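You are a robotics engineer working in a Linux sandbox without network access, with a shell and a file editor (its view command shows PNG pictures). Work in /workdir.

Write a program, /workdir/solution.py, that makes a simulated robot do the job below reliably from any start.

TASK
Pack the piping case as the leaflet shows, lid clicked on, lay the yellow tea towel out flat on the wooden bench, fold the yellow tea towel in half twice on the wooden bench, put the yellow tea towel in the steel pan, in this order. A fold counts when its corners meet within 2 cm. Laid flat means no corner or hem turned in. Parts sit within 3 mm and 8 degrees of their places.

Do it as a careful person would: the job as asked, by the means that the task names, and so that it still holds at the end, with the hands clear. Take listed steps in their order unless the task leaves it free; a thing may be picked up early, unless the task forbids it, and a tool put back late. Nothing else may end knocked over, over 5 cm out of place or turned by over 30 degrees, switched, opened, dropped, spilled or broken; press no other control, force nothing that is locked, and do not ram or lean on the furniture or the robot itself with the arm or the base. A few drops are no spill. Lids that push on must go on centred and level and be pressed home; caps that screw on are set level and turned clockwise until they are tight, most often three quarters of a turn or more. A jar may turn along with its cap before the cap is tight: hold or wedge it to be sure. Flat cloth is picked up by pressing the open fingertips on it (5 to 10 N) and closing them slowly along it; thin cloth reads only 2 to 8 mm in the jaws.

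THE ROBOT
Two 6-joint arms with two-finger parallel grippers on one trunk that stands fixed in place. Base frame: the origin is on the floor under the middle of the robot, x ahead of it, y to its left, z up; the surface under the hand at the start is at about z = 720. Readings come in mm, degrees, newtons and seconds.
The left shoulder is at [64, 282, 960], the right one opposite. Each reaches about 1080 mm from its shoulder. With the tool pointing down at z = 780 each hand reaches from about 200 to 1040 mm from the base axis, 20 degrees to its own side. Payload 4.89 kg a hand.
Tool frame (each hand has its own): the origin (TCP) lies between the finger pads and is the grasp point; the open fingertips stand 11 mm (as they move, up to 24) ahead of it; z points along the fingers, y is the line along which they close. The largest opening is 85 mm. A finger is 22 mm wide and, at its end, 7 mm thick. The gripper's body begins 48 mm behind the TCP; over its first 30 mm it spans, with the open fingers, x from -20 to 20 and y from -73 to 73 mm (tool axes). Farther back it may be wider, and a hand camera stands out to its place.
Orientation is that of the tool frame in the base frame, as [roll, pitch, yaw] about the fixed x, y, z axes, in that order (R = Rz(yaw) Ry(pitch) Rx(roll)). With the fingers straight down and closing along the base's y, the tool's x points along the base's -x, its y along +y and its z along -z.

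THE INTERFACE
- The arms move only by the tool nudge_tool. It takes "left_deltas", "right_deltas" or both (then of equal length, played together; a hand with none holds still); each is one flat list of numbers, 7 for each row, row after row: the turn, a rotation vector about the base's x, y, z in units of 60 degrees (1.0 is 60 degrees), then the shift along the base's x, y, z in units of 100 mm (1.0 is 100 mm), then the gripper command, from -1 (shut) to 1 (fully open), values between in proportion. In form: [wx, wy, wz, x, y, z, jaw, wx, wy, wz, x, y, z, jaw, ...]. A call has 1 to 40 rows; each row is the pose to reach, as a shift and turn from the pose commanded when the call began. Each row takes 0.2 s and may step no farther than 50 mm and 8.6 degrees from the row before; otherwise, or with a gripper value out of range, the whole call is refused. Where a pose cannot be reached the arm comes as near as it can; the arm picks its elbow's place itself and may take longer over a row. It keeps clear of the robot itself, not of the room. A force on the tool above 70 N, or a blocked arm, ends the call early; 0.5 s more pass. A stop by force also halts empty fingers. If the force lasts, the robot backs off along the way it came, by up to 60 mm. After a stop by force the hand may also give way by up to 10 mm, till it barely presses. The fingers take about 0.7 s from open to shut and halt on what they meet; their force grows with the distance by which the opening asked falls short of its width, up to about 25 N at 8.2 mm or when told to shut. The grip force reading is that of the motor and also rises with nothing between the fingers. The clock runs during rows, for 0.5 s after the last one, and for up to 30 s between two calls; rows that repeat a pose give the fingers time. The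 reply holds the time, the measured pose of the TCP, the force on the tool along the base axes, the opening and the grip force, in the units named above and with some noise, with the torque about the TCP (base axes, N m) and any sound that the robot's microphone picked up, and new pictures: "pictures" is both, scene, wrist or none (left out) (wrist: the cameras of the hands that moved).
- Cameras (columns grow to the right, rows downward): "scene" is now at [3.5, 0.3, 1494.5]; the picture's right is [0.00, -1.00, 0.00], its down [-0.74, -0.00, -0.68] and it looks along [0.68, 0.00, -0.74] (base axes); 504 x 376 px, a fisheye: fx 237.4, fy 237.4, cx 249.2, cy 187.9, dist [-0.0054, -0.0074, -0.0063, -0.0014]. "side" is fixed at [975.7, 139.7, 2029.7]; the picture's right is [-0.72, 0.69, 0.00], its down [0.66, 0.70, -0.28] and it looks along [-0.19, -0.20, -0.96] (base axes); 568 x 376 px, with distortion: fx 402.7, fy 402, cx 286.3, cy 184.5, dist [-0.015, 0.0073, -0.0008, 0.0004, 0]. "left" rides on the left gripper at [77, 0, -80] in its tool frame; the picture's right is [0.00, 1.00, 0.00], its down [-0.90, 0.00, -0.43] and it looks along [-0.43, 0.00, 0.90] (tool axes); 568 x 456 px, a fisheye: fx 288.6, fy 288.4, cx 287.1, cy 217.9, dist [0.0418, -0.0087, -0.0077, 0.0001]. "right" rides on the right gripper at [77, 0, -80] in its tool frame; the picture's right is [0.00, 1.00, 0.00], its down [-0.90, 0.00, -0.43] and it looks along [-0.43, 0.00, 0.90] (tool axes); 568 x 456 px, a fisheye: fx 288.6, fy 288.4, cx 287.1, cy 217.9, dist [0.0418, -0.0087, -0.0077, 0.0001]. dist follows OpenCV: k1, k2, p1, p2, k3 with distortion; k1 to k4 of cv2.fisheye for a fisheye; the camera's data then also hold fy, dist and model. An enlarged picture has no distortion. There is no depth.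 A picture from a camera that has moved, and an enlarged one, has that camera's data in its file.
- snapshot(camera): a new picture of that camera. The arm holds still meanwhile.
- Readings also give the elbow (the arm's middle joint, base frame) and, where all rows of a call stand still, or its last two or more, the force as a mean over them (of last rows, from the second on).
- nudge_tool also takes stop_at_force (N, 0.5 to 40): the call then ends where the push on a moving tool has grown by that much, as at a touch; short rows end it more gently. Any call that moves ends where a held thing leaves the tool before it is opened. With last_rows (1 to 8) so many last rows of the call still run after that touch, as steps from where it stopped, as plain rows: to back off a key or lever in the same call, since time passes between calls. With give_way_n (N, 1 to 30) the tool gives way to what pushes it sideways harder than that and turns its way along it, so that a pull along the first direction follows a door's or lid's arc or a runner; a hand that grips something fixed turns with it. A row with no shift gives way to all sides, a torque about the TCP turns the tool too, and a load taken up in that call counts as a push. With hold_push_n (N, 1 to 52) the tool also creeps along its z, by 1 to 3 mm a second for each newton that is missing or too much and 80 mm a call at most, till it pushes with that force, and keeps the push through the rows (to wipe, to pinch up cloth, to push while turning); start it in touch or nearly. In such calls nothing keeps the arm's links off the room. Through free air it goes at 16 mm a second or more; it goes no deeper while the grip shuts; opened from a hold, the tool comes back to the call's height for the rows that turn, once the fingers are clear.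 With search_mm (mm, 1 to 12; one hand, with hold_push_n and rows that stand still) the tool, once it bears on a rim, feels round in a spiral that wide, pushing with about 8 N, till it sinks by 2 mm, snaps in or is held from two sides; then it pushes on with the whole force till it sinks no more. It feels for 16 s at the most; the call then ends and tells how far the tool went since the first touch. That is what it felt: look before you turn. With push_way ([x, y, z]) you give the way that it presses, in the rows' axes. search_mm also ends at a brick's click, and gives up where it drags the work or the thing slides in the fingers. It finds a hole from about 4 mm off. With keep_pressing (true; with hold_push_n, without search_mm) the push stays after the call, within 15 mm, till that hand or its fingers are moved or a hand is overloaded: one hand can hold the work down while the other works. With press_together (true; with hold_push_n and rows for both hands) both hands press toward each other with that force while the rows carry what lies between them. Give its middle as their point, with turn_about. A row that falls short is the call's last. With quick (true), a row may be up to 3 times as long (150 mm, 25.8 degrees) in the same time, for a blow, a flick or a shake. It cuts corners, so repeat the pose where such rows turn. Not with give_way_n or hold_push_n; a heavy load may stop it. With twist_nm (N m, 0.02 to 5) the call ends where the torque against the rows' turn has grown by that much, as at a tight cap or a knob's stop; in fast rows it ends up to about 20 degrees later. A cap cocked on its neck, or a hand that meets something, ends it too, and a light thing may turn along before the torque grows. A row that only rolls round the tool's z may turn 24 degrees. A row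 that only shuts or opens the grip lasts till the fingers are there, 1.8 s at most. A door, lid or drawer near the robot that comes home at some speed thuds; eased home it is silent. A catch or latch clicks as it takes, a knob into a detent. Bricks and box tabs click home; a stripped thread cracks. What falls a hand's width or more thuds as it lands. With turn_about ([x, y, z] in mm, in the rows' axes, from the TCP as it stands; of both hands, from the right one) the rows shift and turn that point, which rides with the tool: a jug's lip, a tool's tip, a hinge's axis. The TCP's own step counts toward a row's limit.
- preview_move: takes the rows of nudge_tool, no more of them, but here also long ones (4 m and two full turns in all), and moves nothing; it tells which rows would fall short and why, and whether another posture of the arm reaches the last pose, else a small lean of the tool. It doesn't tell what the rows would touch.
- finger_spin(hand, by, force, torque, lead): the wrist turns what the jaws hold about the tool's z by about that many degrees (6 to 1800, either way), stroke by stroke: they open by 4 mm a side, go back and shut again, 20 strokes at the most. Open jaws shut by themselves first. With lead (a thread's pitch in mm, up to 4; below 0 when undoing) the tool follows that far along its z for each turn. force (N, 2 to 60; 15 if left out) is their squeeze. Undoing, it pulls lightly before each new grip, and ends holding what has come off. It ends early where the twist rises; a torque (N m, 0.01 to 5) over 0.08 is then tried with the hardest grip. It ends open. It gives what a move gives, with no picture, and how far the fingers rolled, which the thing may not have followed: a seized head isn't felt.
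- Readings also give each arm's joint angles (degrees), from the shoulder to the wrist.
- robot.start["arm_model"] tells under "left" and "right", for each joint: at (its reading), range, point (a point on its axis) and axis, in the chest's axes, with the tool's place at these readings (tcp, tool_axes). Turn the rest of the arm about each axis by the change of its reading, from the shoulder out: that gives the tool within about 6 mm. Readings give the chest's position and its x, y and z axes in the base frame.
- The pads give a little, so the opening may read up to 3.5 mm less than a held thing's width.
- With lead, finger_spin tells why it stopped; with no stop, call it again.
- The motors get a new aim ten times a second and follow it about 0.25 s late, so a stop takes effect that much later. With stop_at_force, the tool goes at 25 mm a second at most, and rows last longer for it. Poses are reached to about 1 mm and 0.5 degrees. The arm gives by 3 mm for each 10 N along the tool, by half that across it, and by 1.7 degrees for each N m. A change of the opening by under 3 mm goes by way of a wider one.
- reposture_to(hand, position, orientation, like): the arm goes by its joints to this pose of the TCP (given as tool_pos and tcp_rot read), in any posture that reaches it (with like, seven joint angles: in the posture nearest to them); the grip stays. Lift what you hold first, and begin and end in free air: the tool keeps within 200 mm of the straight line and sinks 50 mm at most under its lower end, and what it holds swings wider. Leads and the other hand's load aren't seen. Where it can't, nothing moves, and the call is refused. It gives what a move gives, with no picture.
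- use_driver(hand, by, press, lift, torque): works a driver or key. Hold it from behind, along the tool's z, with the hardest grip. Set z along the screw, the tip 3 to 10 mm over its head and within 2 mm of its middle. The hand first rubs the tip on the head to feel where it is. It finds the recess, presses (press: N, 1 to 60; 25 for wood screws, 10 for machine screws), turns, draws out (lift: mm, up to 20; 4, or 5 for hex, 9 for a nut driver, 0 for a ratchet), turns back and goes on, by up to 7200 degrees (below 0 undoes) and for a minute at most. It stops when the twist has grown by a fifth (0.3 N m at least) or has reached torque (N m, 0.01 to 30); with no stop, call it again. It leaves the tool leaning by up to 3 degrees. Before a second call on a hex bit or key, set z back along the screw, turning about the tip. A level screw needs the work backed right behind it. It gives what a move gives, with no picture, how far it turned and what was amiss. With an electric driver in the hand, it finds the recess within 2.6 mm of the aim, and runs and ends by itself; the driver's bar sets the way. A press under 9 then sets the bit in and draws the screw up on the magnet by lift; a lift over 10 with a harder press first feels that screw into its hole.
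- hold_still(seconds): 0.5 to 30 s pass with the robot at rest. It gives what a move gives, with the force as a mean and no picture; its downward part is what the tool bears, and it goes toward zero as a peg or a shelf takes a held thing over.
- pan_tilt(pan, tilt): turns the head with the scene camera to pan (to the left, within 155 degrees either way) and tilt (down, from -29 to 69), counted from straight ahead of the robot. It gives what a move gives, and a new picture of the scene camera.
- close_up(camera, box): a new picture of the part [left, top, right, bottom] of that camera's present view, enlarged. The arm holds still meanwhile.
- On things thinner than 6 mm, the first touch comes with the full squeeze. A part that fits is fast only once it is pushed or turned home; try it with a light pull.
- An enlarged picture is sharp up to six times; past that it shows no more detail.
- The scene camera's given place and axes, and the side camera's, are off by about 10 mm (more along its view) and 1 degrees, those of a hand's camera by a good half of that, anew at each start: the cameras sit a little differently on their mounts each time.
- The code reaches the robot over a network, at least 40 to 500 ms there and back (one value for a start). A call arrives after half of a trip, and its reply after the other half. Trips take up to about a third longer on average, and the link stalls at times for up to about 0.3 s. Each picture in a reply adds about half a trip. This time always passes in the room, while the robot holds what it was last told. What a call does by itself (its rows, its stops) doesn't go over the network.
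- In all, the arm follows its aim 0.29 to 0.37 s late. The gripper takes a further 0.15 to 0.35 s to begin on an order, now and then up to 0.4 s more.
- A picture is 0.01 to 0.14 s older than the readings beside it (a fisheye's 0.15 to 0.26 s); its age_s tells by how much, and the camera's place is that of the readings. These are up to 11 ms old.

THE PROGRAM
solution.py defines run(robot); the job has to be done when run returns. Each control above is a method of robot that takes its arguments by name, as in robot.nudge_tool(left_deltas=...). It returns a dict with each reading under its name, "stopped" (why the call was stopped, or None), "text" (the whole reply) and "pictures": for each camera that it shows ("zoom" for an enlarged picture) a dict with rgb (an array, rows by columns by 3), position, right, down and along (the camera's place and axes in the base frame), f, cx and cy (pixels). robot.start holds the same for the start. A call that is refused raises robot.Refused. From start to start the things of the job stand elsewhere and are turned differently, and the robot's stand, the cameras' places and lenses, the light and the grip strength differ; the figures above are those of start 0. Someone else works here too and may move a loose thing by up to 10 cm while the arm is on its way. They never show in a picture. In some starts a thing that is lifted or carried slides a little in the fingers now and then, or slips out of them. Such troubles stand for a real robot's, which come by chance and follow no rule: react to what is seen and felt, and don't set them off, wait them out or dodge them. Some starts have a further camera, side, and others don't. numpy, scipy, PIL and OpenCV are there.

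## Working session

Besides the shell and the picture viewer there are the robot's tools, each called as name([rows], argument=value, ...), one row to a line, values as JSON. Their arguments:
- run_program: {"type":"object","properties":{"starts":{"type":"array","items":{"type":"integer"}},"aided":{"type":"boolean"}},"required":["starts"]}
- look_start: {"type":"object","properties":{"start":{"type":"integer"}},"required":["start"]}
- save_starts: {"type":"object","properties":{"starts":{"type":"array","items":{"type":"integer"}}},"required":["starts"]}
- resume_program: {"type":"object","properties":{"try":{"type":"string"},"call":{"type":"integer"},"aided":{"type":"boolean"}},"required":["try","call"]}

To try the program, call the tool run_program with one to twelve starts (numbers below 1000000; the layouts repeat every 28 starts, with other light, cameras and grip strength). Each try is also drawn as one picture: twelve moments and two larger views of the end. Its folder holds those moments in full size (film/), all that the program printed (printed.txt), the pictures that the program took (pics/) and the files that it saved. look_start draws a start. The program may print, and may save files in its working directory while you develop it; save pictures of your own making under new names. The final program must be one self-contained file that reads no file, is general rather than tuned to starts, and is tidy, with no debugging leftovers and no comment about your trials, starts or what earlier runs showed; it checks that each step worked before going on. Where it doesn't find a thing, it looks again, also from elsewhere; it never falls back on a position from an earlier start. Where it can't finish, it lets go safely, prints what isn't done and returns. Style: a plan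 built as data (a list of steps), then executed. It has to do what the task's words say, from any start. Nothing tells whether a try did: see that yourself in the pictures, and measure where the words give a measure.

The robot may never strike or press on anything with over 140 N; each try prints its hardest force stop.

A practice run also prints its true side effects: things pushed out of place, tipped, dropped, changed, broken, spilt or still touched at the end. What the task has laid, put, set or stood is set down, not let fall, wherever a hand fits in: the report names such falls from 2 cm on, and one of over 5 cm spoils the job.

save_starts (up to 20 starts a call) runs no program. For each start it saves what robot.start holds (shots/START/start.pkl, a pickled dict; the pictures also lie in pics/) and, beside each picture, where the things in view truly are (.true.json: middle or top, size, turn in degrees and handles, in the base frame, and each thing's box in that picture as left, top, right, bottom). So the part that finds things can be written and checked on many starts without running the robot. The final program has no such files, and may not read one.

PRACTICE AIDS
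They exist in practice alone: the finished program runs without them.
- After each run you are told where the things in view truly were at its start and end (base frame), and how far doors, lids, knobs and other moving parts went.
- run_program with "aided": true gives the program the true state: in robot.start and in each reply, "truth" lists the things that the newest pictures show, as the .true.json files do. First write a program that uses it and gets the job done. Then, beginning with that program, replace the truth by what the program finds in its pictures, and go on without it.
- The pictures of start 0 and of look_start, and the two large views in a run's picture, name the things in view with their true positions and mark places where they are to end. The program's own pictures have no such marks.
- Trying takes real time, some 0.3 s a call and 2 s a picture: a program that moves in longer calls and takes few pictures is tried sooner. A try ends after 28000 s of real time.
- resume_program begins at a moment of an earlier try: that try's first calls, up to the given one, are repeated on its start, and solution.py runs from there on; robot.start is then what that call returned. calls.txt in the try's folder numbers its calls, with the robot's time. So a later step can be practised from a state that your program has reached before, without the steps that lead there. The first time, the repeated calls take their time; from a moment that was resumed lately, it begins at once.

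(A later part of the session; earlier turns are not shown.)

```bash
cd /workdir; sed -n '/^class Closer/,$p' src/h_case.py; awk '/^===== click/{f=1} /^===== lay/{exit} f' runs/030_start142/log.txt | grep -v -E 'snaps|  box|close' | cut -c1-190 | sed 's/, /,/g' | head -75
```

```text
class Closer:
    """Clicks the lid on to the case."""

    LIFT, SEAT_DEPTH = 60.0, 8.0

    def __init__(self, rig, scene):
        self.rig, self.scene, self.things = rig, scene, scene.things

    def fit_lid(self, views, top, spread, reaches, with_knob=True):
        """The pose of the lid's top face, starting from a guess, and how well that fits the pictures."""
        def posed(values):
            return top.carrying(Pose(values[:3], rotation(values[3:])))

        def solids(values):
            parts = [Box(posed(values), np.array([*LID[:2], 0.0])).outline(),
                     Box(posed(values).advanced(KNOB[2] / 2), np.array(KNOB)).corners()]
            return parts if with_knob else parts[:1]

        fit = fit_outline(views, solids, np.zeros(6), np.array(spread, float), reaches, 3.0, tolerance=0.8)
        log('  lidfit',np.round(fit.values,1),round(fit.agreement,2),round(fit.coverage,2))
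        return posed(fit.values), fit.agreement

    def locate_lid(self):
        top = self.things["lid"].pose.advanced(LID[2] / 2)
        hand = min(HANDS, key=lambda hand: dist(self.rig.arms[hand].base, top.p))
        outward = bearing(top.p - self.rig.arms[hand].base)
        views = [self.rig.look_at(top.p, 200.0, yaw=outward + swing) for swing in (-45, 45)]
        top, agreement = self.fit_lid([view for view in views if view], top, [6, 6, 3, 3, 3, 3], (12, 7, 3, 1.5))
        if agreement < 0.5:
            raise Displaced("the lid is not where it was")
        self.scene.set_lid(top)
        return top

    def seats(self):
        """The two poses of the lid's top face on the closed case."""
        return [Pose(self.scene.case.p + UP * (LID[2] - self.SEAT_DEPTH), self.scene.case.r @ turn(UP, yaw)) for yaw in (0, 180)]

    def plan(self, top):
        """The hand, its pose in the frame of the lid's top, its opening, and which way round the lid goes on."""
        rig, options = self.rig, []
        for hand in HANDS:
            for yaw, lean in [(yaw, 0) for yaw in (0, 180)] + [(yaw, lean) for yaw in (90, 270) for lean in range(0, 40, 6)]:
                width = KNOB[1] if yaw % 180 == 0 else KNOB[0]
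                axes = pointing_down(yaw, lean)
                grip = Pose(UP * (2.0 + 11 * abs(axes[2, 0])) + heading(yaw) * 9 * abs(axes[2, 0]), axes).advanced(-finger_reach(width))
                for way, seat in enumerate(self.seats()):
                    tools = [place.shifted(UP * lift).carrying(grip) for place in (top, seat) for lift in (0, self.LIFT)]
                    joints, fits, _ = rig.arms[hand].solve(*stacked(tools))
                    gap = rig.clearance(hand, tools, width + 20, ignore=("lid", "knob", *COLOURS)).min()
                    if fits.all() and gap > 5 and abs(joints[0, 5] - joints[2, 5]) < 100:
                        strain = max(22 - joints[:, 2].min(), 0) * 3 + 0.03 * np.abs(joints[:, 5]).max()
                        options.append((strain + 0.3 * width + 0.5 * lean + max(25 - gap, 0), hand, grip, width, way))
        if not options:
            raise Blocked("no hand can take the lid to the case")
        return min(options, key=lambda option: option[0])[1:]

    def pick(self, hand, top, grip, width):
        rig = self.rig
        rig.travel(hand, top.shifted(UP * 45).carrying(grip), opening=width + 20, settle=1)
        seen, agreement = self.fit_lid([rig.look(hand)], top, [2, 2, 0.5, 0.3, 0.3, 1.5], (5, 2.5, 1.5))
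        if agreement < 0.5:
            raise Displaced("the lid is not where it was")
        tool = seen.carrying(grip)
        rig.move({hand: [tool.shifted(UP * 32)]})
        rig.move({hand: [tool]}, speed=5.0, stop_at_force=5.0)
        if rig.pose(hand).p[2] > tool.p[2] + 6:
            raise Missed("a finger met the lid's handle")
        rig.jaws([hand], width + 2, over=3)
        rig.jaws([hand], 0.0, over=1, wait=2)
        if abs(rig.width(hand) - width) > 5:
            raise Missed("the lid's handle is not in the fingers")
        held = rig.pose(hand).inverse().carrying(seen)
        rig.shift(hand, UP * 18, speed=10.0)
        return Pose(held.p * [1, 0, 1], held.r)

    @staticmethod
    def rim_spheres(held):
        foot = Box(held.advanced(4 - LID[2]), np.array([LID[0] - 8, LID[1] - 8, 0.0])).outline()
        rim = [a + (b - a) * share for a, b in zip(foot, np.roll(foot, 1, 0)) for share in np.arange(0, 1, 0.1)]
        return [(*point, 4.0) for point in rim] + [(*point, 4.0) for point in Box(held, np.array([*LID[:2], 0.0])).outline()]

    def carry_over(self, hand, held, way):
        """Brings the lid over the case by way of a stop from which the camera sees both; tells how the lid is held."""
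        rig, how = self.rig, dict(load=self.rim_spheres(held), ignore=("lid", "knob"))
        above = self.seats()[way].shifted(UP * (self.LIFT + 4))
        stops = [Pose(above.to_base(offset), above.r) for offset in ((0, 135, 0), (0, -135, 0), (170, 0, 0), (-170, 0, 0))]
        stops = sorted((stop.carrying(held.inverse()) for stop in stops), key=lambda stop: dist(stop.p, rig.pose(hand).p))
        if not rig.travel_to_any([(hand, stop) for stop in stops], margin=5.0, speed=30.0, **how):
            raise Blocked("there is no way to the case with the lid")
        view = rig.look(hand)
        if rig.width(hand) < 6:
            raise Dropped("the lid has left the fingers")
        across = abs(held.r[1, 1]) > 0.7
        free = np.array([4, 0.01, 2, 0.01, 3, 0.01] if across else [0.01, 4, 2, 3, 0.01, 0.01])
        top, agreement = self.fit_lid([view], rig.pose(hand).carrying(held), free * 0.01, (1.5,), False)
        slid, better = self.fit_lid([view], top, free, (8, 4, 2, 1.5), False)
        top = slid if better > agreement + 0.12 else top
        held = rig.pose(hand).inverse().carrying(top)
        if not self.scene.check_case(view.without([Box(top.advanced(-LID[2] / 2), np.array(LID)).corners(3.0)]), update=False):
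            raise Displaced("the case is not where it was")
        rig.travel(hand, above.carrying(held.inverse()), speed=25.0, settle=1, **how)
        return held

    def press_on(self, hand, held, way):
        rig = self.rig
        tool = self.seats()[way].carrying(held.inverse())
        rig.move({hand: [tool.shifted(UP * 16)]}, speed=5.0, stop_at_force=5.0)
        rig.move({hand: [tool.shifted(UP * -4)]}, speed=1.5, stop_at_force=5.0)
        log('  lid touch',round(rig.pose(hand).p[2]-tool.p[2],1))
        if rig.pose(hand).p[2] > tool.p[2] + self.SEAT_DEPTH + 5:
            raise Missed("the lid does not go over the tips")
        press = dict(hold_push_n=45.0, push_way=[0, 0, -1])
        if rig.pose(hand).p[2] > tool.p[2] + self.SEAT_DEPTH - 2:
            press["search_mm"] = 4.0
        sounds = rig.play({hand: [(rig.pose(hand), 0.0)] * 10}, **press).sounds
        if not sounds and rig.pose(hand).p[2] < tool.p[2] + self.SEAT_DEPTH - 2:
            sounds = rig.play({hand: [(rig.pose(hand), 0.0)] * 15}, hold_push_n=52.0, push_way=[0, 0, -1]).sounds
        log('  lid press',round(rig.pose(hand).p[2]-tool.p[2],1),sounds)
        if not sounds or rig.pose(hand).p[2] > tool.p[2] + self.SEAT_DEPTH - 2:
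            raise Missed("the lid has not clicked home")

    def put_back(self, hand, top, held):
        """Returns the lid to where it was taken from."""
        rig, how = self.rig, dict(load=self.rim_spheres(held), ignore=("lid", "knob"))
        if rig.width(hand) > 6:
            rig.shift(hand, UP * max(self.seats()[0].p[2] + self.LIFT - rig.pose(hand).carrying(held).p[2], 0), speed=10.0)
            rig.travel(hand, top.shifted(UP * 18).carrying(held.inverse()), speed=25.0, **how)
            rig.move({hand: [top.shifted(UP * -8).carrying(held.inverse())]}, speed=3.0, stop_at_force=4.0)

    def close(self):
        rig, scene = self.rig, self.scene
        for _ in range(5):
            hand = held = trouble = None
            try:
                view = rig.look_at(scene.case.p, 200.0)
                if not view or not scene.check_case(view):
                    raise Displaced("the case is not where it was")
                top = self.locate_lid()
                hand, grip, width, way = self.plan(top)
                log('LIDPLAN',hand,np.round(grip.r[:,2],2),width,way)
                held = self.pick(hand, top, grip, width)
                held = self.carry_over(hand, held, way)
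                self.press_on(hand, held, way)
            except (Missed, Dropped, Blocked) as error:
                trouble = error
                log('MISSED',repr(trouble))
                if held is not None:
                    self.put_back(hand, top, held)
            if hand and rig.pose(hand).p[2] < scene.floor + 170:
                rig.jaws([hand], width + 20, wait=2)
                rig.shift(hand, UP * 45, speed=20.0, settle=1)
            if trouble is None:
                for name in (*PEGS, *COLOURS):
                    del self.things[name]
                scene.is_closed = True
                return scene.set_lid(self.seats()[way])
            scene.look_again()
        raise Failed("the lid is not on the case")
===== click the lid on
#65 t131 r198 nudge  r8 [606.9,-86.0,838.5] F[0.4,0.3,-0.2] w85.5 g0.0 
  casefit [-0.6 -0.9 -0.3] 0.87 0.91
#67 t135 r203 nudge  r17 [867.7,-105.8,892.2] F[-0.1,0.4,0.0] w85.5 g0.1 
#69 t140 r210 nudge  r21 [391.2,-590.1,1130.2] F[-0.9,-0.4,0.3] w85.5 g0.2 
#70 t146 r215 nudge  l24 [866.2,4.5,890.3] F[0.6,0.1,0.4] w85.2 g0.0 
  lidfit [-5.1 -0.5 -1.5  1.5  0.   0.3] 0.54 0.96
LIDPLAN right [ 0.  0. -1.] 15.0 0
#72 t152 r223 nudge  l23 [389.7,592.5,1130.7] F[0.5,0.0,0.0] w85.2 g0.1 
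#73 t157 r226 nudge  r23 [847.4,-54.6,852.5] F[0.5,0.3,-0.3] w34.6 g0.1 
  lidfit [-3.1 -0.7  0.1  0.   0.1  0.1] 0.18 0.78
MISSED Displaced('the lid is not where it was')
#75 t159 r229 nudge  r3 [847.4,-54.9,852.5] F[-0.11,0.37,-0.1] w34.6 g0.0 
#76 t161 r230 nudge  r5 [846.8,-56.7,898.6] F[0.2,-0.9,-0.6] w34.6 g0.1 
#77 t166 r232 nudge  r20 [722.0,-771.5,1050.3] F[-1.3,0.5,0.0] w85.2 g0.1 
#79 t168 r236 nudge  r6 [824.9,-776.2,1042.8] F[-0.5,-0.2,-0.3] w85.2 g0.2 
#81 t171 r240 nudge  r12 [870.4,-381.4,1049.8] F[0.3,-1.0,0.9] w85.2 g0.0 
#83 t174 r242 nudge  r7 [719.0,-384.1,1049.0] F[-0.2,0.2,-0.1] w85.2 g0.0 
#85 t177 r245 nudge  r12 [718.1,-17.7,1051.4] F[1.2,-0.5,-0.9] w85.2 g0.0 
#87 t180 r248 nudge  r6 [820.1,-12.8,1042.1] F[0.3,0.2,0.0] w85.2 g0.0 
#89 t185 r255 nudge  r10 [608.0,-80.4,858.6] F[0.9,0.3,0.0] w85.2 g0.0 
#91 t186 r258 nudge  r2 [607.2,-80.9,859.1] F[0.4,-0.2,0.3] w85.2 g0.1 
#93 t192 r270 nudge  r2 [607.6,-79.8,839.2] F[0.1,-0.5,0.2] w85.2 g0.1 
  casefit [-1.2 -6.2  2.6] 0.84 0.7
#95 t196 r274 nudge  r13 [866.2,-71.9,891.1] F[0.0,0.3,0.8] w85.2 g0.0 
#97 t202 r279 nudge  r22 [387.5,-588.7,1130.2] F[-0.3,-0.6,0.3] w85.2 g0.1 
#98 t207 r283 nudge  l23 [838.2,27.1,889.9] F[0.2,-0.2,0.3] w85.2 g0.1 
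  lidfit [-2.7 -0.3 -1.  -1.1 -0.5  0.1] 0.54 0.97
LIDPLAN left [ 0.  0. -1.] 15.0 0
#100 t213 r288 nudge  l23 [822.5,-30.9,856.6] F[1.0,0.1,-0.8] w35.6 g0.1 
#101 t214 r289 nudge  l2 [821.8,-31.9,856.9] F[0.7,-0.5,0.0] w35.6 g0.0 
  lidfit [3.3 1.7 0.5 0.3 0.9 0.1] 0.9 0.77
#103 t215 r292 nudge  l1 [818.6,-27.9,841.8] F[-0.5,-1.0,0.3] w35.6 g0.2 
#104 t217 r293 nudge  l7 [819.7,-28.5,810.4] F[-0.5,0.3,0.2] w35.6 g0.0 
#105 t219 r296 nudge  l3 [819.5,-28.2,811.4] F[0.09,0.16,2.15] w16.7 g0.6 
#106 t221 r298 nudge  l3 [819.6,-28.2,811.6] F[0.19,0.0,3.0] w16.1 g39.0 
#107 t222 r300 nudge  l2 [819.6,-27.7,829.2] F[-0.4,-0.3,-2.3] w16.1 g39.6 
#108 t226 r303 nudge  l12 [690.9,-108.6,872.5] F[0.2,0.5,-2.3] w16.1 g40.0 
  lidfit [ 0.  0. -0.  0.  0. -0.] 0.22 0.63
  lidfit [ 2.5  0.  -1.4  0.   2.6  0. ] 0.68 0.62
  casefit [-0.4 -0.2 -0.6] 1.0 0.39
#110 t228 r307 nudge  l9 [557.6,-122.3,874.7] F[-0.5,0.0,-2.5] w16.1 g39.6 
#111 t231 r310 nudge  l10 [556.4,-122.4,826.6] F[0.1,-0.1,-1.1] w16.1 g39.9 
#112 t234 r316 nudge  l14 [556.8,-121.8,815.0] F[-1.3,-0.2,0.1] w16.1 g40.3 stopped in row 11 (left hand): the force on the tool changed
  lid touch 4.6
#113 t237 r320 nudge  l10 [556.7,-122.4,813.1] F[-7.9,7.8,35.03] w16.1 g39.2 
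#114 t241 r330 nudge  l15 [556.9,-123.0,812.9] F[-9.04,9.5,50.34] w16.1 g39.8 
  lid press 2.5 
MISSED Missed('the lid has not clicked home')
#115 t243 r335 nudge  l6 [556.4,-121.7,846.2] F[0.4,-0.1,-0.7] w16.1 g39.5 
#116 t247 r346 nudge  l19 [820.6,-35.7,830.1] F[0.6,-0.4,-2.1] w16.1 g40.3 
#117 t249 r351 nudge  l9 [821.2,-36.2,816.2] F[0.3,0.4,0.3] w16.1 g40.2 stopped in row 7 (left hand): the force on the tool changed 
#118 t251 r354 nudge  l3 [821.2,-36.1,816.2] F[-0.14,0.11,-0.43] w35.4 g0.0 
#119 t253 r356 nudge  l5 [820.4,-35.7,861.8] F[-0.5,-0.5,-0.6] w35.4 g0.1 
#120 t258 r364 nudge  l23 [390.1,589.8,1129.6] F[-0.7,0.4,0.0] w35.4 g0.1 
#121 t262 r368 nudge  r13 [724.7,-773.3,1050.7] F[0.2,0.2,-0.4] w85.2 g0.1 
#123 t264 r375 nudge  r6 [822.9,-774.4,1040.0] F[0.5,-0.3,0.2] w85.2 g0.2 
#125 t268 r381 nudge  r12 [870.2,-385.6,1051.2] F[0.6,-0.1,-0.5] w85.2 g0.0 
#127 t270 r386 nudge  r7 [717.9,-383.5,1050.6] F[-0.8,-0.3,-0.9] w85.2 g0.1 
#129 t274 r392 nudge  r12 [721.3,-14.8,1050.0] F[0.4,-0.3,0.6] w85.2 g0.0 
#131 t276 r397 nudge  r6 [817.8,-13.6,1042.2] F[-0.3,0.6,-0.4] w85.2 g0.2 
#133 t281 r409 nudge  r10 [608.0,-79.6,858.0] F[-0.5,0.0,0.9] w85.2 g0.1 
#135 t282 r413 nudge  r2 [605.0,-81.2,859.6] F[-0.3,-0.5,0.8] w85.2 g0.1 
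#137 t289 r425 nudge  r2 [606.2,-81.7,838.7] F[-0.8,0.4,0.8] w85.2 g0.0 
  casefit [ 1.5 -6.   2.3] 0.84 0.71
#139 t293 r428 nudge  r13 [863.5,-73.5,892.5] F[0.0,0.0,-0.7] w85.2 g0.1 
#141 t298 r434 nudge  r22 [391.7,-589.5,1131.6] F[-1.3,-0.2,0.0] w85.2 g0.0 
#142 t304 r437 nudge  l23 [839.9,23.7,892.7] F[-0.5,0.7,-1.1] w85.4 g0.1 
  lidfit [-2.9  0.6 -1.1 -0.1 -0.3  0.2] 0.7 0.97
LIDPLAN left [ 0.  0. -1.] 15.0 0
#144 t309 r443 nudge  l23 [820.7,-35.4,853.4] F[0.0,0.0,0.3] w35.6 g0.0 
#145 t310 r444 nudge  l2 [820.9,-36.4,853.3] F[0.3,0.2,-1.2] w35.6 g0.1 
  lidfit [ 2.9  0.8  0.6 -0.3  0.9 -0.2] 0.88 0.77
#147 t312 r446 nudge  l1 [819.9,-32.5,843.5] F[-0.8,-0.1,0.0] w35.6 g0.1 
#148 t314 r448 nudge  l7 [819.9,-33.9,810.4] F[0.0,1.5,-1.0] w35.6 g0.0 
```

```bash
cd /workdir; wc -l src/*.py exp/*.py; cat src/a_base.py src/c_body.py
```

```text
   130 src/a_base.py
    71 src/b_kin.py
   115 src/c_body.py
   253 src/d_rig.py
   154 src/e_cam.py
   153 src/f_fit.py
   148 src/f_outline.py
   436 src/g_survey.py
   506 src/h_case.py
   325 src/i_plan.py
   259 src/j_hands.py
   377 src/k_towel.py
    54 src/z_plan.py
    21 exp/c1.py
    21 exp/c2.py
    75 exp/cloth.py
    42 exp/d1.py
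    93 exp/e0lib.py
    18 exp/e1.py
    19 exp/e2.py
    18 exp/e3.py
    18 exp/e4.py
    55 exp/e5.py
    17 exp/e6.py
    37 exp/f0.py
    27 exp/f1.py
    20 exp/f2.py
    15 exp/f3.py
    23 exp/f4.py
    27 exp/f5.py
    28 exp/f6.py
    37 exp/f7.py
    25 exp/f8.py
    23 exp/f9.py
    27 exp/full.py
    19 exp/pv.py
    28 exp/rec.py
  3714 total
import contextlib
import copy
import functools
import itertools
import math
import time
from dataclasses import dataclass, field, replace

import cv2
import numpy as np
from scipy import ndimage
from scipy.optimize import least_squares, linear_sum_assignment
from scipy.spatial.distance import cdist
from scipy.spatial.transform import Rotation

HANDS = ("left", "right")
UP = np.array([0.0, 0.0, 1.0])
FULL_OPENING = 85.0


class Failed(Exception):
    """A step could not be done."""


# ---------------------------------------------------------------- geometry

def unit(v):
    v = np.asarray(v, float)
    return v / max(np.linalg.norm(v), 1e-9)


def dist(a, b):
    return float(np.linalg.norm(np.asarray(a, float) - np.asarray(b, float)))


def wrap(angle, period=360.0):
    return (angle + period / 2) % period - period / 2


def ramp(x, zero, one):
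    return np.clip((x - zero) / (one - zero), 0, 1)


def heading(angle):
    return np.array([math.cos(math.radians(angle)), math.sin(math.radians(angle)), 0.0])


def bearing(v):
    return math.degrees(math.atan2(v[1], v[0]))


def at_height(xy, z):
    return np.array([xy[0], xy[1], z], float)


def turn(axis, angle):
    return rotation(unit(axis) * angle)


def turn_between(r0, r1):
    """Rotation vector in degrees, in base axes, that takes r0 to r1."""
    return Rotation.from_matrix(r1 @ r0.T).as_rotvec(degrees=True)


def rotation(vector):
    return Rotation.from_rotvec(vector, degrees=True).as_matrix()


def tilt_of(axis):
    return math.degrees(math.acos(np.clip(axis[2], -1, 1)))


def pointing_down(yaw, lean=0.0):
    """Tool axes with the camera looking along `yaw`; a positive lean swings the fingers that way."""
    return turn(UP, yaw) @ turn([0, 1, 0], -lean) @ np.diag([-1.0, 1.0, -1.0])


def finger_reach(opening):
    """How far the fingertips stand ahead of the TCP."""
    return 24.0 - 13.2 * (max(opening - 12.0, 0.0) / 73.0) ** 2.2


@dataclass
class Pose:
    p: np.ndarray
    r: np.ndarray

    def shifted(self, by):
        return Pose(self.p + np.asarray(by, float), self.r)

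    def advanced(self, by):
        return Pose(self.p + self.r[:, 2] * by, self.r)

    def toward(self, other, share):
        return Pose(self.p + (other.p - self.p) * share, rotation(turn_between(self.r, other.r) * share) @ self.r)

    def carrying(self, inner):
        """The pose that `inner`, given in this frame, has in the base frame."""
        return Pose(self.to_base(inner.p), self.r @ inner.r)

    def inverse(self):
        return Pose(-self.p @ self.r, self.r.T)

    def to_base(self, points):
        return np.asarray(points, float) @ self.r.T + self.p

    def to_local(self, points):
        return (np.asarray(points, float) - self.p) @ self.r


def level_frame(point, yaw):
    return Pose(np.array(point, float), np.column_stack([heading(yaw), heading(yaw + 90), UP]))


def stacked(poses):
    return np.array([q.p for q in poses]), np.array([q.r for q in poses])


def line(start, goal, step=15.0):
    """Closely spaced poses after start, up to goal."""
    count = int(max(dist(start.p, goal.p) / step, np.linalg.norm(turn_between(start.r, goal.r)) / 5)) + 1
    return [start.toward(goal, (k + 1) / count) for k in range(count)]


def other(hand):
    return HANDS[1 - HANDS.index(hand)]


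def circle(radius, z=0.0, count=24):
    return np.array([at_height(heading(360 * k / count) * radius, z) for k in range(count)])
# ---------------------------------------------------------------- keeping clear of things

@dataclass
class Box:
    pose: Pose
    size: np.ndarray

    @staticmethod
    def standing(xy, yaw, size, floor):
        return Box(Pose(at_height(xy, floor + size[2] / 2), turn(UP, yaw)), np.array(size, float))

    @property
    def yaw(self):
        return bearing(self.pose.r[:, 0])

    @property
    def top(self):
        return self.pose.p[2] + self.size[2] / 2

    def distance(self, points):
        """Signed distance of points from the box."""
        beyond = np.abs(self.pose.to_local(points)) - self.size / 2
        return np.linalg.norm(np.maximum(beyond, 0), axis=-1) + np.minimum(beyond.max(-1), 0)

    def plan_distance(self, points):
        """Signed distance from the box's outline, seen from above."""
        beyond = np.abs((np.asarray(points)[..., :2] - self.pose.p[:2]) @ self.pose.r[:2, :2]) - self.size[:2] / 2
        return np.linalg.norm(np.maximum(beyond, 0), axis=-1) + np.minimum(beyond.max(-1), 0)

    def corners(self, margin=0.0):
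        signs = np.array([[x, y, z] for x in (-1, 1) for y in (-1, 1) for z in (-1, 1)])
        return self.pose.to_base(signs * (self.size / 2 + margin))

    def outline(self, z=None):
        signs = np.array([[1, 1, 1], [-1, 1, 1], [-1, -1, 1], [1, -1, 1]])
        corners = self.pose.to_base(signs * self.size / 2)
        if z is not None:
            corners[:, 2] = z
        return corners


class Tray(Box):
    """A box that is open at the top."""

    def distance(self, points):
        return np.maximum(super().distance(points), -self.plan_distance(points) - 10)


@dataclass
class Cone:
    """A round thing, straight up to its shoulder and tapering from there; the pose is that of its foot."""

    pose: Pose
    radius: float
    shoulder: float
    height: float
    nose: float

    @property
    def axis(self):
        return self.pose.r[:, 2]

    @property
    def middle(self):
        return self.pose.advanced(self.height / 2).p

    def distance(self, points):
        local = self.pose.to_local(points)
        aside, along = np.hypot(local[..., 0], local[..., 1]) - self.radius, local[..., 2]
        slope = math.atan2(self.radius - self.nose, self.height - self.shoulder)
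        aside = np.maximum(aside, aside * math.cos(slope) + (along - self.shoulder) * math.sin(slope))
        along = np.maximum(-along, along - self.height)
        return np.hypot(np.maximum(aside, 0), np.maximum(along, 0)) + np.minimum(np.maximum(aside, along), 0)

    def plan_distance(self, points):
        spread = self.radius + self.height / 4 * np.linalg.norm(self.axis[:2])
        return np.linalg.norm(np.asarray(points)[..., :2] - self.middle[:2], axis=-1) - spread

    def corners(self, margin=0.0):
        return self.pose.to_base(np.vstack([circle(self.radius + margin, -margin), circle(self.radius + margin, self.shoulder),
                                            circle(self.nose + margin, self.height + margin, 12)]))


def hand_spheres(opening):
    """The gripper and its camera as rows of x, y, z, radius in the tool frame."""
    end, half = finger_reach(opening), opening / 2
    finger = [(x, half + 3.5, end - 4.5, 4.5) for x in (-7, 0, 7)]
    finger += [(x, half + y, end - back, r) for x in (-6, 6) for y, back, r in ((5, 16, 5.5), (6, 29, 6.5))]
    finger += [(0, half + 9, end - 45, 12), (0, 22 + 0.8 * half, end - 62, 16), (0, 41 + 0.36 * half, -70, 20),
               (0, 14, -72, 23), (22, 18, -94, 24), (-22, 18, -94, 24)]
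    camera = [(80, 9, -88, 19), (80, -9, -88, 19), (52, 0, -104, 16)]
    stem = [(0, 0, -108, 38), (0, 0, -140, 39), (0, 0, -172, 40), (0, 0, -205, 42)]
    return np.array(finger + [(x, -y, z, r) for x, y, z, r in finger] + camera + stem, float)


def body_spheres(arm, poses, opening, load=()):
    """Centres (poses, spheres, 3) and radii of a whole arm; `load` holds spheres that ride with the tool."""
    p, r = stacked(poses)
    riding = np.vstack([hand_spheres(opening), np.reshape(load, (-1, 4))])
    centres, radii = [np.einsum("nij,sj->nsi", r, riding[:, :3]) + p[:, None]], [riding[:, 3]]
    places = arm.solve(p, r)[2]
    for first, last, shares, radius in ((0, 1, np.linspace(0, 1, 7), 66), (2, 3, np.linspace(0, 1, 9), 50),
                                        (3, 4, (0.4, 0.8, 1.15), 46), (4, 5, (0.5, 1.0, 1.2), 46)):
        for share in shares:
            centres.append(places[:, None, first] * (1 - share) + places[:, None, last] * share)
            radii.append([radius])
    return np.concatenate(centres, 1), np.concatenate(radii)


def gap_between(first, second):
    """For each pose, the least gap between two sets of spheres, leaving out the small ones."""
    (a, ra), (b, rb) = first, second
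    a, ra, b, rb = a[:, ra > 6], ra[ra > 6], b[:, rb > 6], rb[rb > 6]
    squares = np.sum(a * a, 2)[:, :, None] + np.sum(b * b, 2)[:, None] - 2 * a @ b.transpose(0, 2, 1)
    return (np.sqrt(np.maximum(squares, 0)) - ra[:, None] - rb).min((1, 2))
```

```bash
cd /workdir; cat src/d_rig.py
```

```text
# ---------------------------------------------------------------- moving the robot

class Dropped(Failed):
    """What a hand held has left it."""


class Blocked(Failed):
    """A move is not possible, or did not get to its end."""


class OutOfReach(Blocked):
    """A move has ended short of a pose that the arm cannot take."""


@dataclass
class Outcome:
    touched: bool
    sounds: str


class Rig:
    """The robot's controls, with a record of where its arms are and what they have to keep clear of."""

    ARM_GAP, LINK_MARGIN = 14.0, 8.0
    TRUNK = {"crossbeam": ((28, 0, -182), (300, 1160, 40)), "mast": ((-90, 0, 200), (90, 90, 720)),
             "head": ((-45, 0, 560), (150, 160, 170))}

    def __init__(self, robot):
        self.robot = robot
        self.reading = robot.start
        self.arms = {hand: Arm(hand, robot.start) for hand in HANDS}
        self.opening = {hand: self.width(hand) if self.width(hand) > 8 else 0.0 for hand in HANDS}
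        self.mounts = {camera: np.zeros(6) for camera in HANDS + ("scene",)}
        self.floor = 720.0
        chest = np.array(robot.start["chest position"])
        self.things = {name: Box(Pose(chest + middle, np.eye(3)), np.array(size, float)) for name, (middle, size) in self.TRUNK.items()}

    # ---- readings

    def pose(self, hand):
        axes = Rotation.from_euler("xyz", self.reading[hand + "_tcp_rot"], degrees=True).as_matrix()
        return Pose(np.array(self.reading[hand + "_tool_pos"], float), axes)

    def fingertips(self, hand):
        return self.pose(hand).advanced(finger_reach(self.width(hand))).p

    def width(self, hand):
        return float(self.reading[hand + "_gripper_width"])

    def squeeze(self, hand):
        return float(self.reading[hand + "_finger_force"])

    def spread(self, hand):
        """How far apart the fingers are, or are about to be."""
        return max(self.opening[hand], self.width(hand))

    def force(self, hand):
        return np.array(self.reading.get(hand + "_mean force", self.reading[hand + "_ft_force"]), float)

    def picture(self, camera):
        return self.robot.snapshot(camera=camera)["pictures"][camera]

    def look(self, camera):
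        """A new picture, with the robot's own parts marked as hidden."""
        return self.view_of(camera, self.picture(camera))

    def close_up(self, camera, box, masked=True):
        reply = self.robot.close_up(camera=camera, box=[int(round(v)) for v in box])
        return self.view_of(camera, reply["pictures"]["zoom"], masked)

    def view_of(self, camera, picture, masked=True):
        view = View(camera, picture, self.mounts[camera])
        for hand in HANDS:
            centres, radii = body_spheres(self.arms[hand], [self.pose(hand)], self.width(hand))
            view.hide(centres[0], radii)
        if masked and camera in HANDS:
            view.hide_gripper(self.pose(camera), self.width(camera), 1.5 if self.mounts[camera].any() else 8.0)
        return view

    # ---- what is in the way

    def clearance(self, hand, poses, opening=None, load=(), ignore=()):
        """For each pose, the least gap between the arm and the room."""
        opening = self.spread(hand) if opening is None else opening
        centres, radii = body_spheres(self.arms[hand], poses, opening, load)
        gaps = centres[..., 2] - self.floor
        if "bench" in ignore:
            gaps = np.where(radii > 7, gaps, np.inf)
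        for name, box in self.things.items():
            if name not in ignore:
                gaps = np.minimum(gaps, box.distance(centres))
        return (gaps - radii - self.LINK_MARGIN * (radii > 44)).min(1)

    def arm_gap(self, tracks):
        """For each row of the hands' tracks, the gap between the arms; a hand without a track stands still."""
        return gap_between(*(body_spheres(self.arms[hand], tracks.get(hand, [self.pose(hand)]), self.spread(hand))
                             for hand in HANDS))

    # ---- moves

    def play(self, rows, **options):
        """Sends rows of (pose, opening) for one hand or both, in as many calls as it takes."""
        origin = {hand: self.pose(hand) for hand in rows}
        count, done, sounds = len(next(iter(rows.values()))), 0, ""
        while done < count:
            first, done = done, done + 1
            while done < min(count, first + 40) and all(
                    np.linalg.norm(turn_between(origin[hand].r, rows[hand][done][0].r)) < 160 for hand in rows):
                done += 1
            deltas = {}
            for hand, track in rows.items():
                numbers = []
                for pose, opening in track[first:done]:
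                    numbers += [*turn_between(origin[hand].r, pose.r) / 60, *(pose.p - origin[hand].p) / 100,
                                np.clip(2 * opening / FULL_OPENING - 1, -1, 1)]
                    self.opening[hand] = opening
                deltas[hand + "_deltas"] = [float(v) for v in numbers]
                origin[hand] = pose
            reply = self.reading = self.robot.nudge_tool(pictures="none", **deltas, **options)
            sounds += str(reply.get("heard", ""))
            stopped = reply["stopped"] or ""
            if "held thing" in stopped:
                raise Dropped(stopped)
            if "as much as was asked" in stopped or (stopped and "search_mm" in options):
                return Outcome(True, sounds)
            if stopped:
                raise Blocked(stopped)
            if "out of reach" in reply["text"]:
                raise OutOfReach("a pose was out of reach")
        return Outcome(False, sounds)

    def move(self, tracks, speed=45.0, opening=None, settle=0, **options):
        """Follows waypoints, as many for each hand, at up to `speed` mm a row, easing in and out."""
        tracks = {hand: [self.pose(hand)] + list(track) for hand, track in tracks.items()}
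        legs = np.max([[max(dist(a.p, b.p) / speed, np.linalg.norm(turn_between(a.r, b.r)) / 7.5, 1e-6)
                        for a, b in zip(track, track[1:])] for track in tracks.values()], 0)
        marks = np.concatenate([[0], np.cumsum(legs)])
        easing = [0.4, 0.75] if speed > 12 and marks[-1] > 1.5 else []
        steps = easing + [1.0] * max(math.ceil(marks[-1] - 2 * sum(easing)), 0 if easing else 1) + easing[::-1]
        places = np.interp(np.cumsum(steps) / sum(steps) * marks[-1], marks, np.arange(len(marks)))
        rows = {}
        for hand, track in tracks.items():
            jaw = self.opening[hand] if opening is None else opening
            legs = np.minimum(places.astype(int), len(track) - 2)
            rows[hand] = [(track[k].toward(track[k + 1], s - k), jaw) for k, s in zip(legs, places)]
            rows[hand] += rows[hand][-1:] * settle
        return self.play(rows, **options)

    def shift(self, hand, by, **how):
        return self.move({hand: [self.pose(hand).shifted(by)]}, **how)

    def rise(self, hands, level):
        """Lifts these hands to a level, as straight up as their arms allow."""
        goals = {hand: [self._raised(self.arms[hand], self.pose(hand), level) or self.pose(hand).advanced(-60)] for hand in hands}
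        with contextlib.suppress(OutOfReach):
            self.move(goals, 22.0)

    def jaws(self, hands, opening, over=1, wait=0, **options):
        """Opens or shuts the fingers evenly over some rows, in place."""
        return self.play({hand: [(self.pose(hand), self.opening[hand] + (opening - self.opening[hand]) * min(k / over, 1))
                                 for k in range(1, over + wait + 1)] for hand in hands}, **options)

    def route(self, hand, goal, start=None, beside=None, margin=12.0, **how):
        """A clear way to goal, as low and direct as will do, with the other hand at `beside`; None if there is none."""
        arm, start, beside = self.arms[hand], start or self.pose(hand), beside or self.pose(other(hand))
        ends = self.clearance(hand, [start, goal], **how)
        if not arm.fits([goal])[0] or ends[1] < 0 or self.arm_gap({hand: [goal], other(hand): [beside]})[0] < self.ARM_GAP:
            return None
        detours = [(0, 0), (90, 0), (60, 120), (200, 60)]
        for (apart, aside), level in itertools.product(detours, self.floor + np.array([0, 90, 130, 180, 250, 330, 420])):
            vias = []
            for end in (start, goal):
                away = (end.advanced(-150).p - beside.advanced(-150).p) * [1, 1, 0]
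                detour = (unit(away) * apart + [0, aside * arm.mirror[1], 0]) * (np.linalg.norm(away) < 450)
                vias.append(self._raised(arm, end.shifted(detour), level))
            if not all(vias):
                continue
            path = [start] + line(start, vias[0]) + arm.swing(*vias) + line(vias[1], goal)
            needed = np.minimum(margin, [min(ends[k] + 0.15 * dist(q.p, end.p) - 1 for k, end in enumerate((start, goal)))
                                         for q in path])
            if arm.follows(path) and (self.clearance(hand, path, **how) >= needed).all():
                gaps = self.arm_gap({hand: path, other(hand): [beside]})
                if gaps.min() > min(self.ARM_GAP, gaps[0] - 2):
                    return path[1:]
        return None

    @staticmethod
    def _raised(arm, pose, level):
        """The pose lifted to a level, and drawn in or out as far as the arm needs to reach it."""
        if pose.p[2] >= level:
            return pose
        inward = unit((arm.base - pose.p) * [1, 1, 0])
        options = [Pose(at_height(pose.p + inward * by, level), pose.r) for by in (0, 20, 45, 80, 130, 200, -40, -90)]
        fits = arm.fits(options)
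        return options[int(np.argmax(fits))] if fits.any() else None

    def travel(self, hand, goal, speed=45.0, opening=None, settle=0, **how):
        """Goes to goal by a clear way; the other arm, if it holds nothing, withdraws first."""
        if self.is_empty(other(hand)):
            self.park(other(hand))
        path = self.route(hand, goal, opening=max(self.spread(hand), opening or 0), **how)
        if path is None:
            raise Blocked(f"the {hand} hand has no clear way")
        self.move({hand: path}, speed, opening, settle)

    def travel_to_any(self, options, opening=None, margin=15.0, speed=45.0, **how):
        """Goes to the first of these (hand, pose) that can be reached, and tells which hand went; else None."""
        usable = np.zeros(len(options), bool)
        for hand in HANDS:
            own = [k for k, option in enumerate(options) if option[0] == hand]
            if own:
                poses = [options[k][1] for k in own]
                usable[own] = self.arms[hand].fits(poses) & (self.clearance(hand, poses, opening, **how) > margin)
                if not self.is_empty(other(hand)):
                    usable[own] &= self.arm_gap({hand: poses}) > 2 * self.ARM_GAP
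        for k in np.flatnonzero(usable)[:8]:
            try:
                self.travel(*options[k], speed, opening, settle=1, **how)
                return options[k][0]
            except Blocked:
                continue
        return None

    def look_at(self, target, distance, hands=HANDS, yaw=None, slant=0.0, aim=14.0):
        """A picture of the target from as near to this view as a hand can get; None if no hand can."""
        ranked = []
        for hand in hands:
            away = np.asarray(target) - self.arms[hand].base
            for tilt in slant + np.arange(0, 60 - slant, 8.0):
                for swing in (0, 25, -25, 50, -50, 80, -80, 115, -115, 180):
                    for farther in (1.0, 1.2, 1.5, 2.0):
                        pose = camera_pose(target, distance * farther, (bearing(away) if yaw is None else yaw) + swing, tilt, aim)
                        cost = tilt + 0.25 * abs(swing) + 30 * farther + np.linalg.norm(away) / 25
                        ranked.append((cost, hand, pose))
        hand = self.travel_to_any([option[1:] for option in sorted(ranked, key=lambda option: option[0])], FULL_OPENING)
        return hand and self.look(hand)

    def is_empty(self, hand):
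        return self.opening[hand] > 5

    def resting_pose(self, hand):
        arm = self.arms[hand]
        return Pose(arm.base + np.array([330, 170, 170]) * arm.mirror, pointing_down(20 * arm.mirror[1]))

    def is_parked(self, hand):
        return dist(self.pose(hand).p, self.resting_pose(hand).p) < 10

    def park(self, hand):
        if not self.is_parked(hand):
            path = self.route(hand, self.resting_pose(hand))
            if path is None:
                raise Blocked(f"the {hand} hand has no clear way back")
            self.move({hand: path})
```

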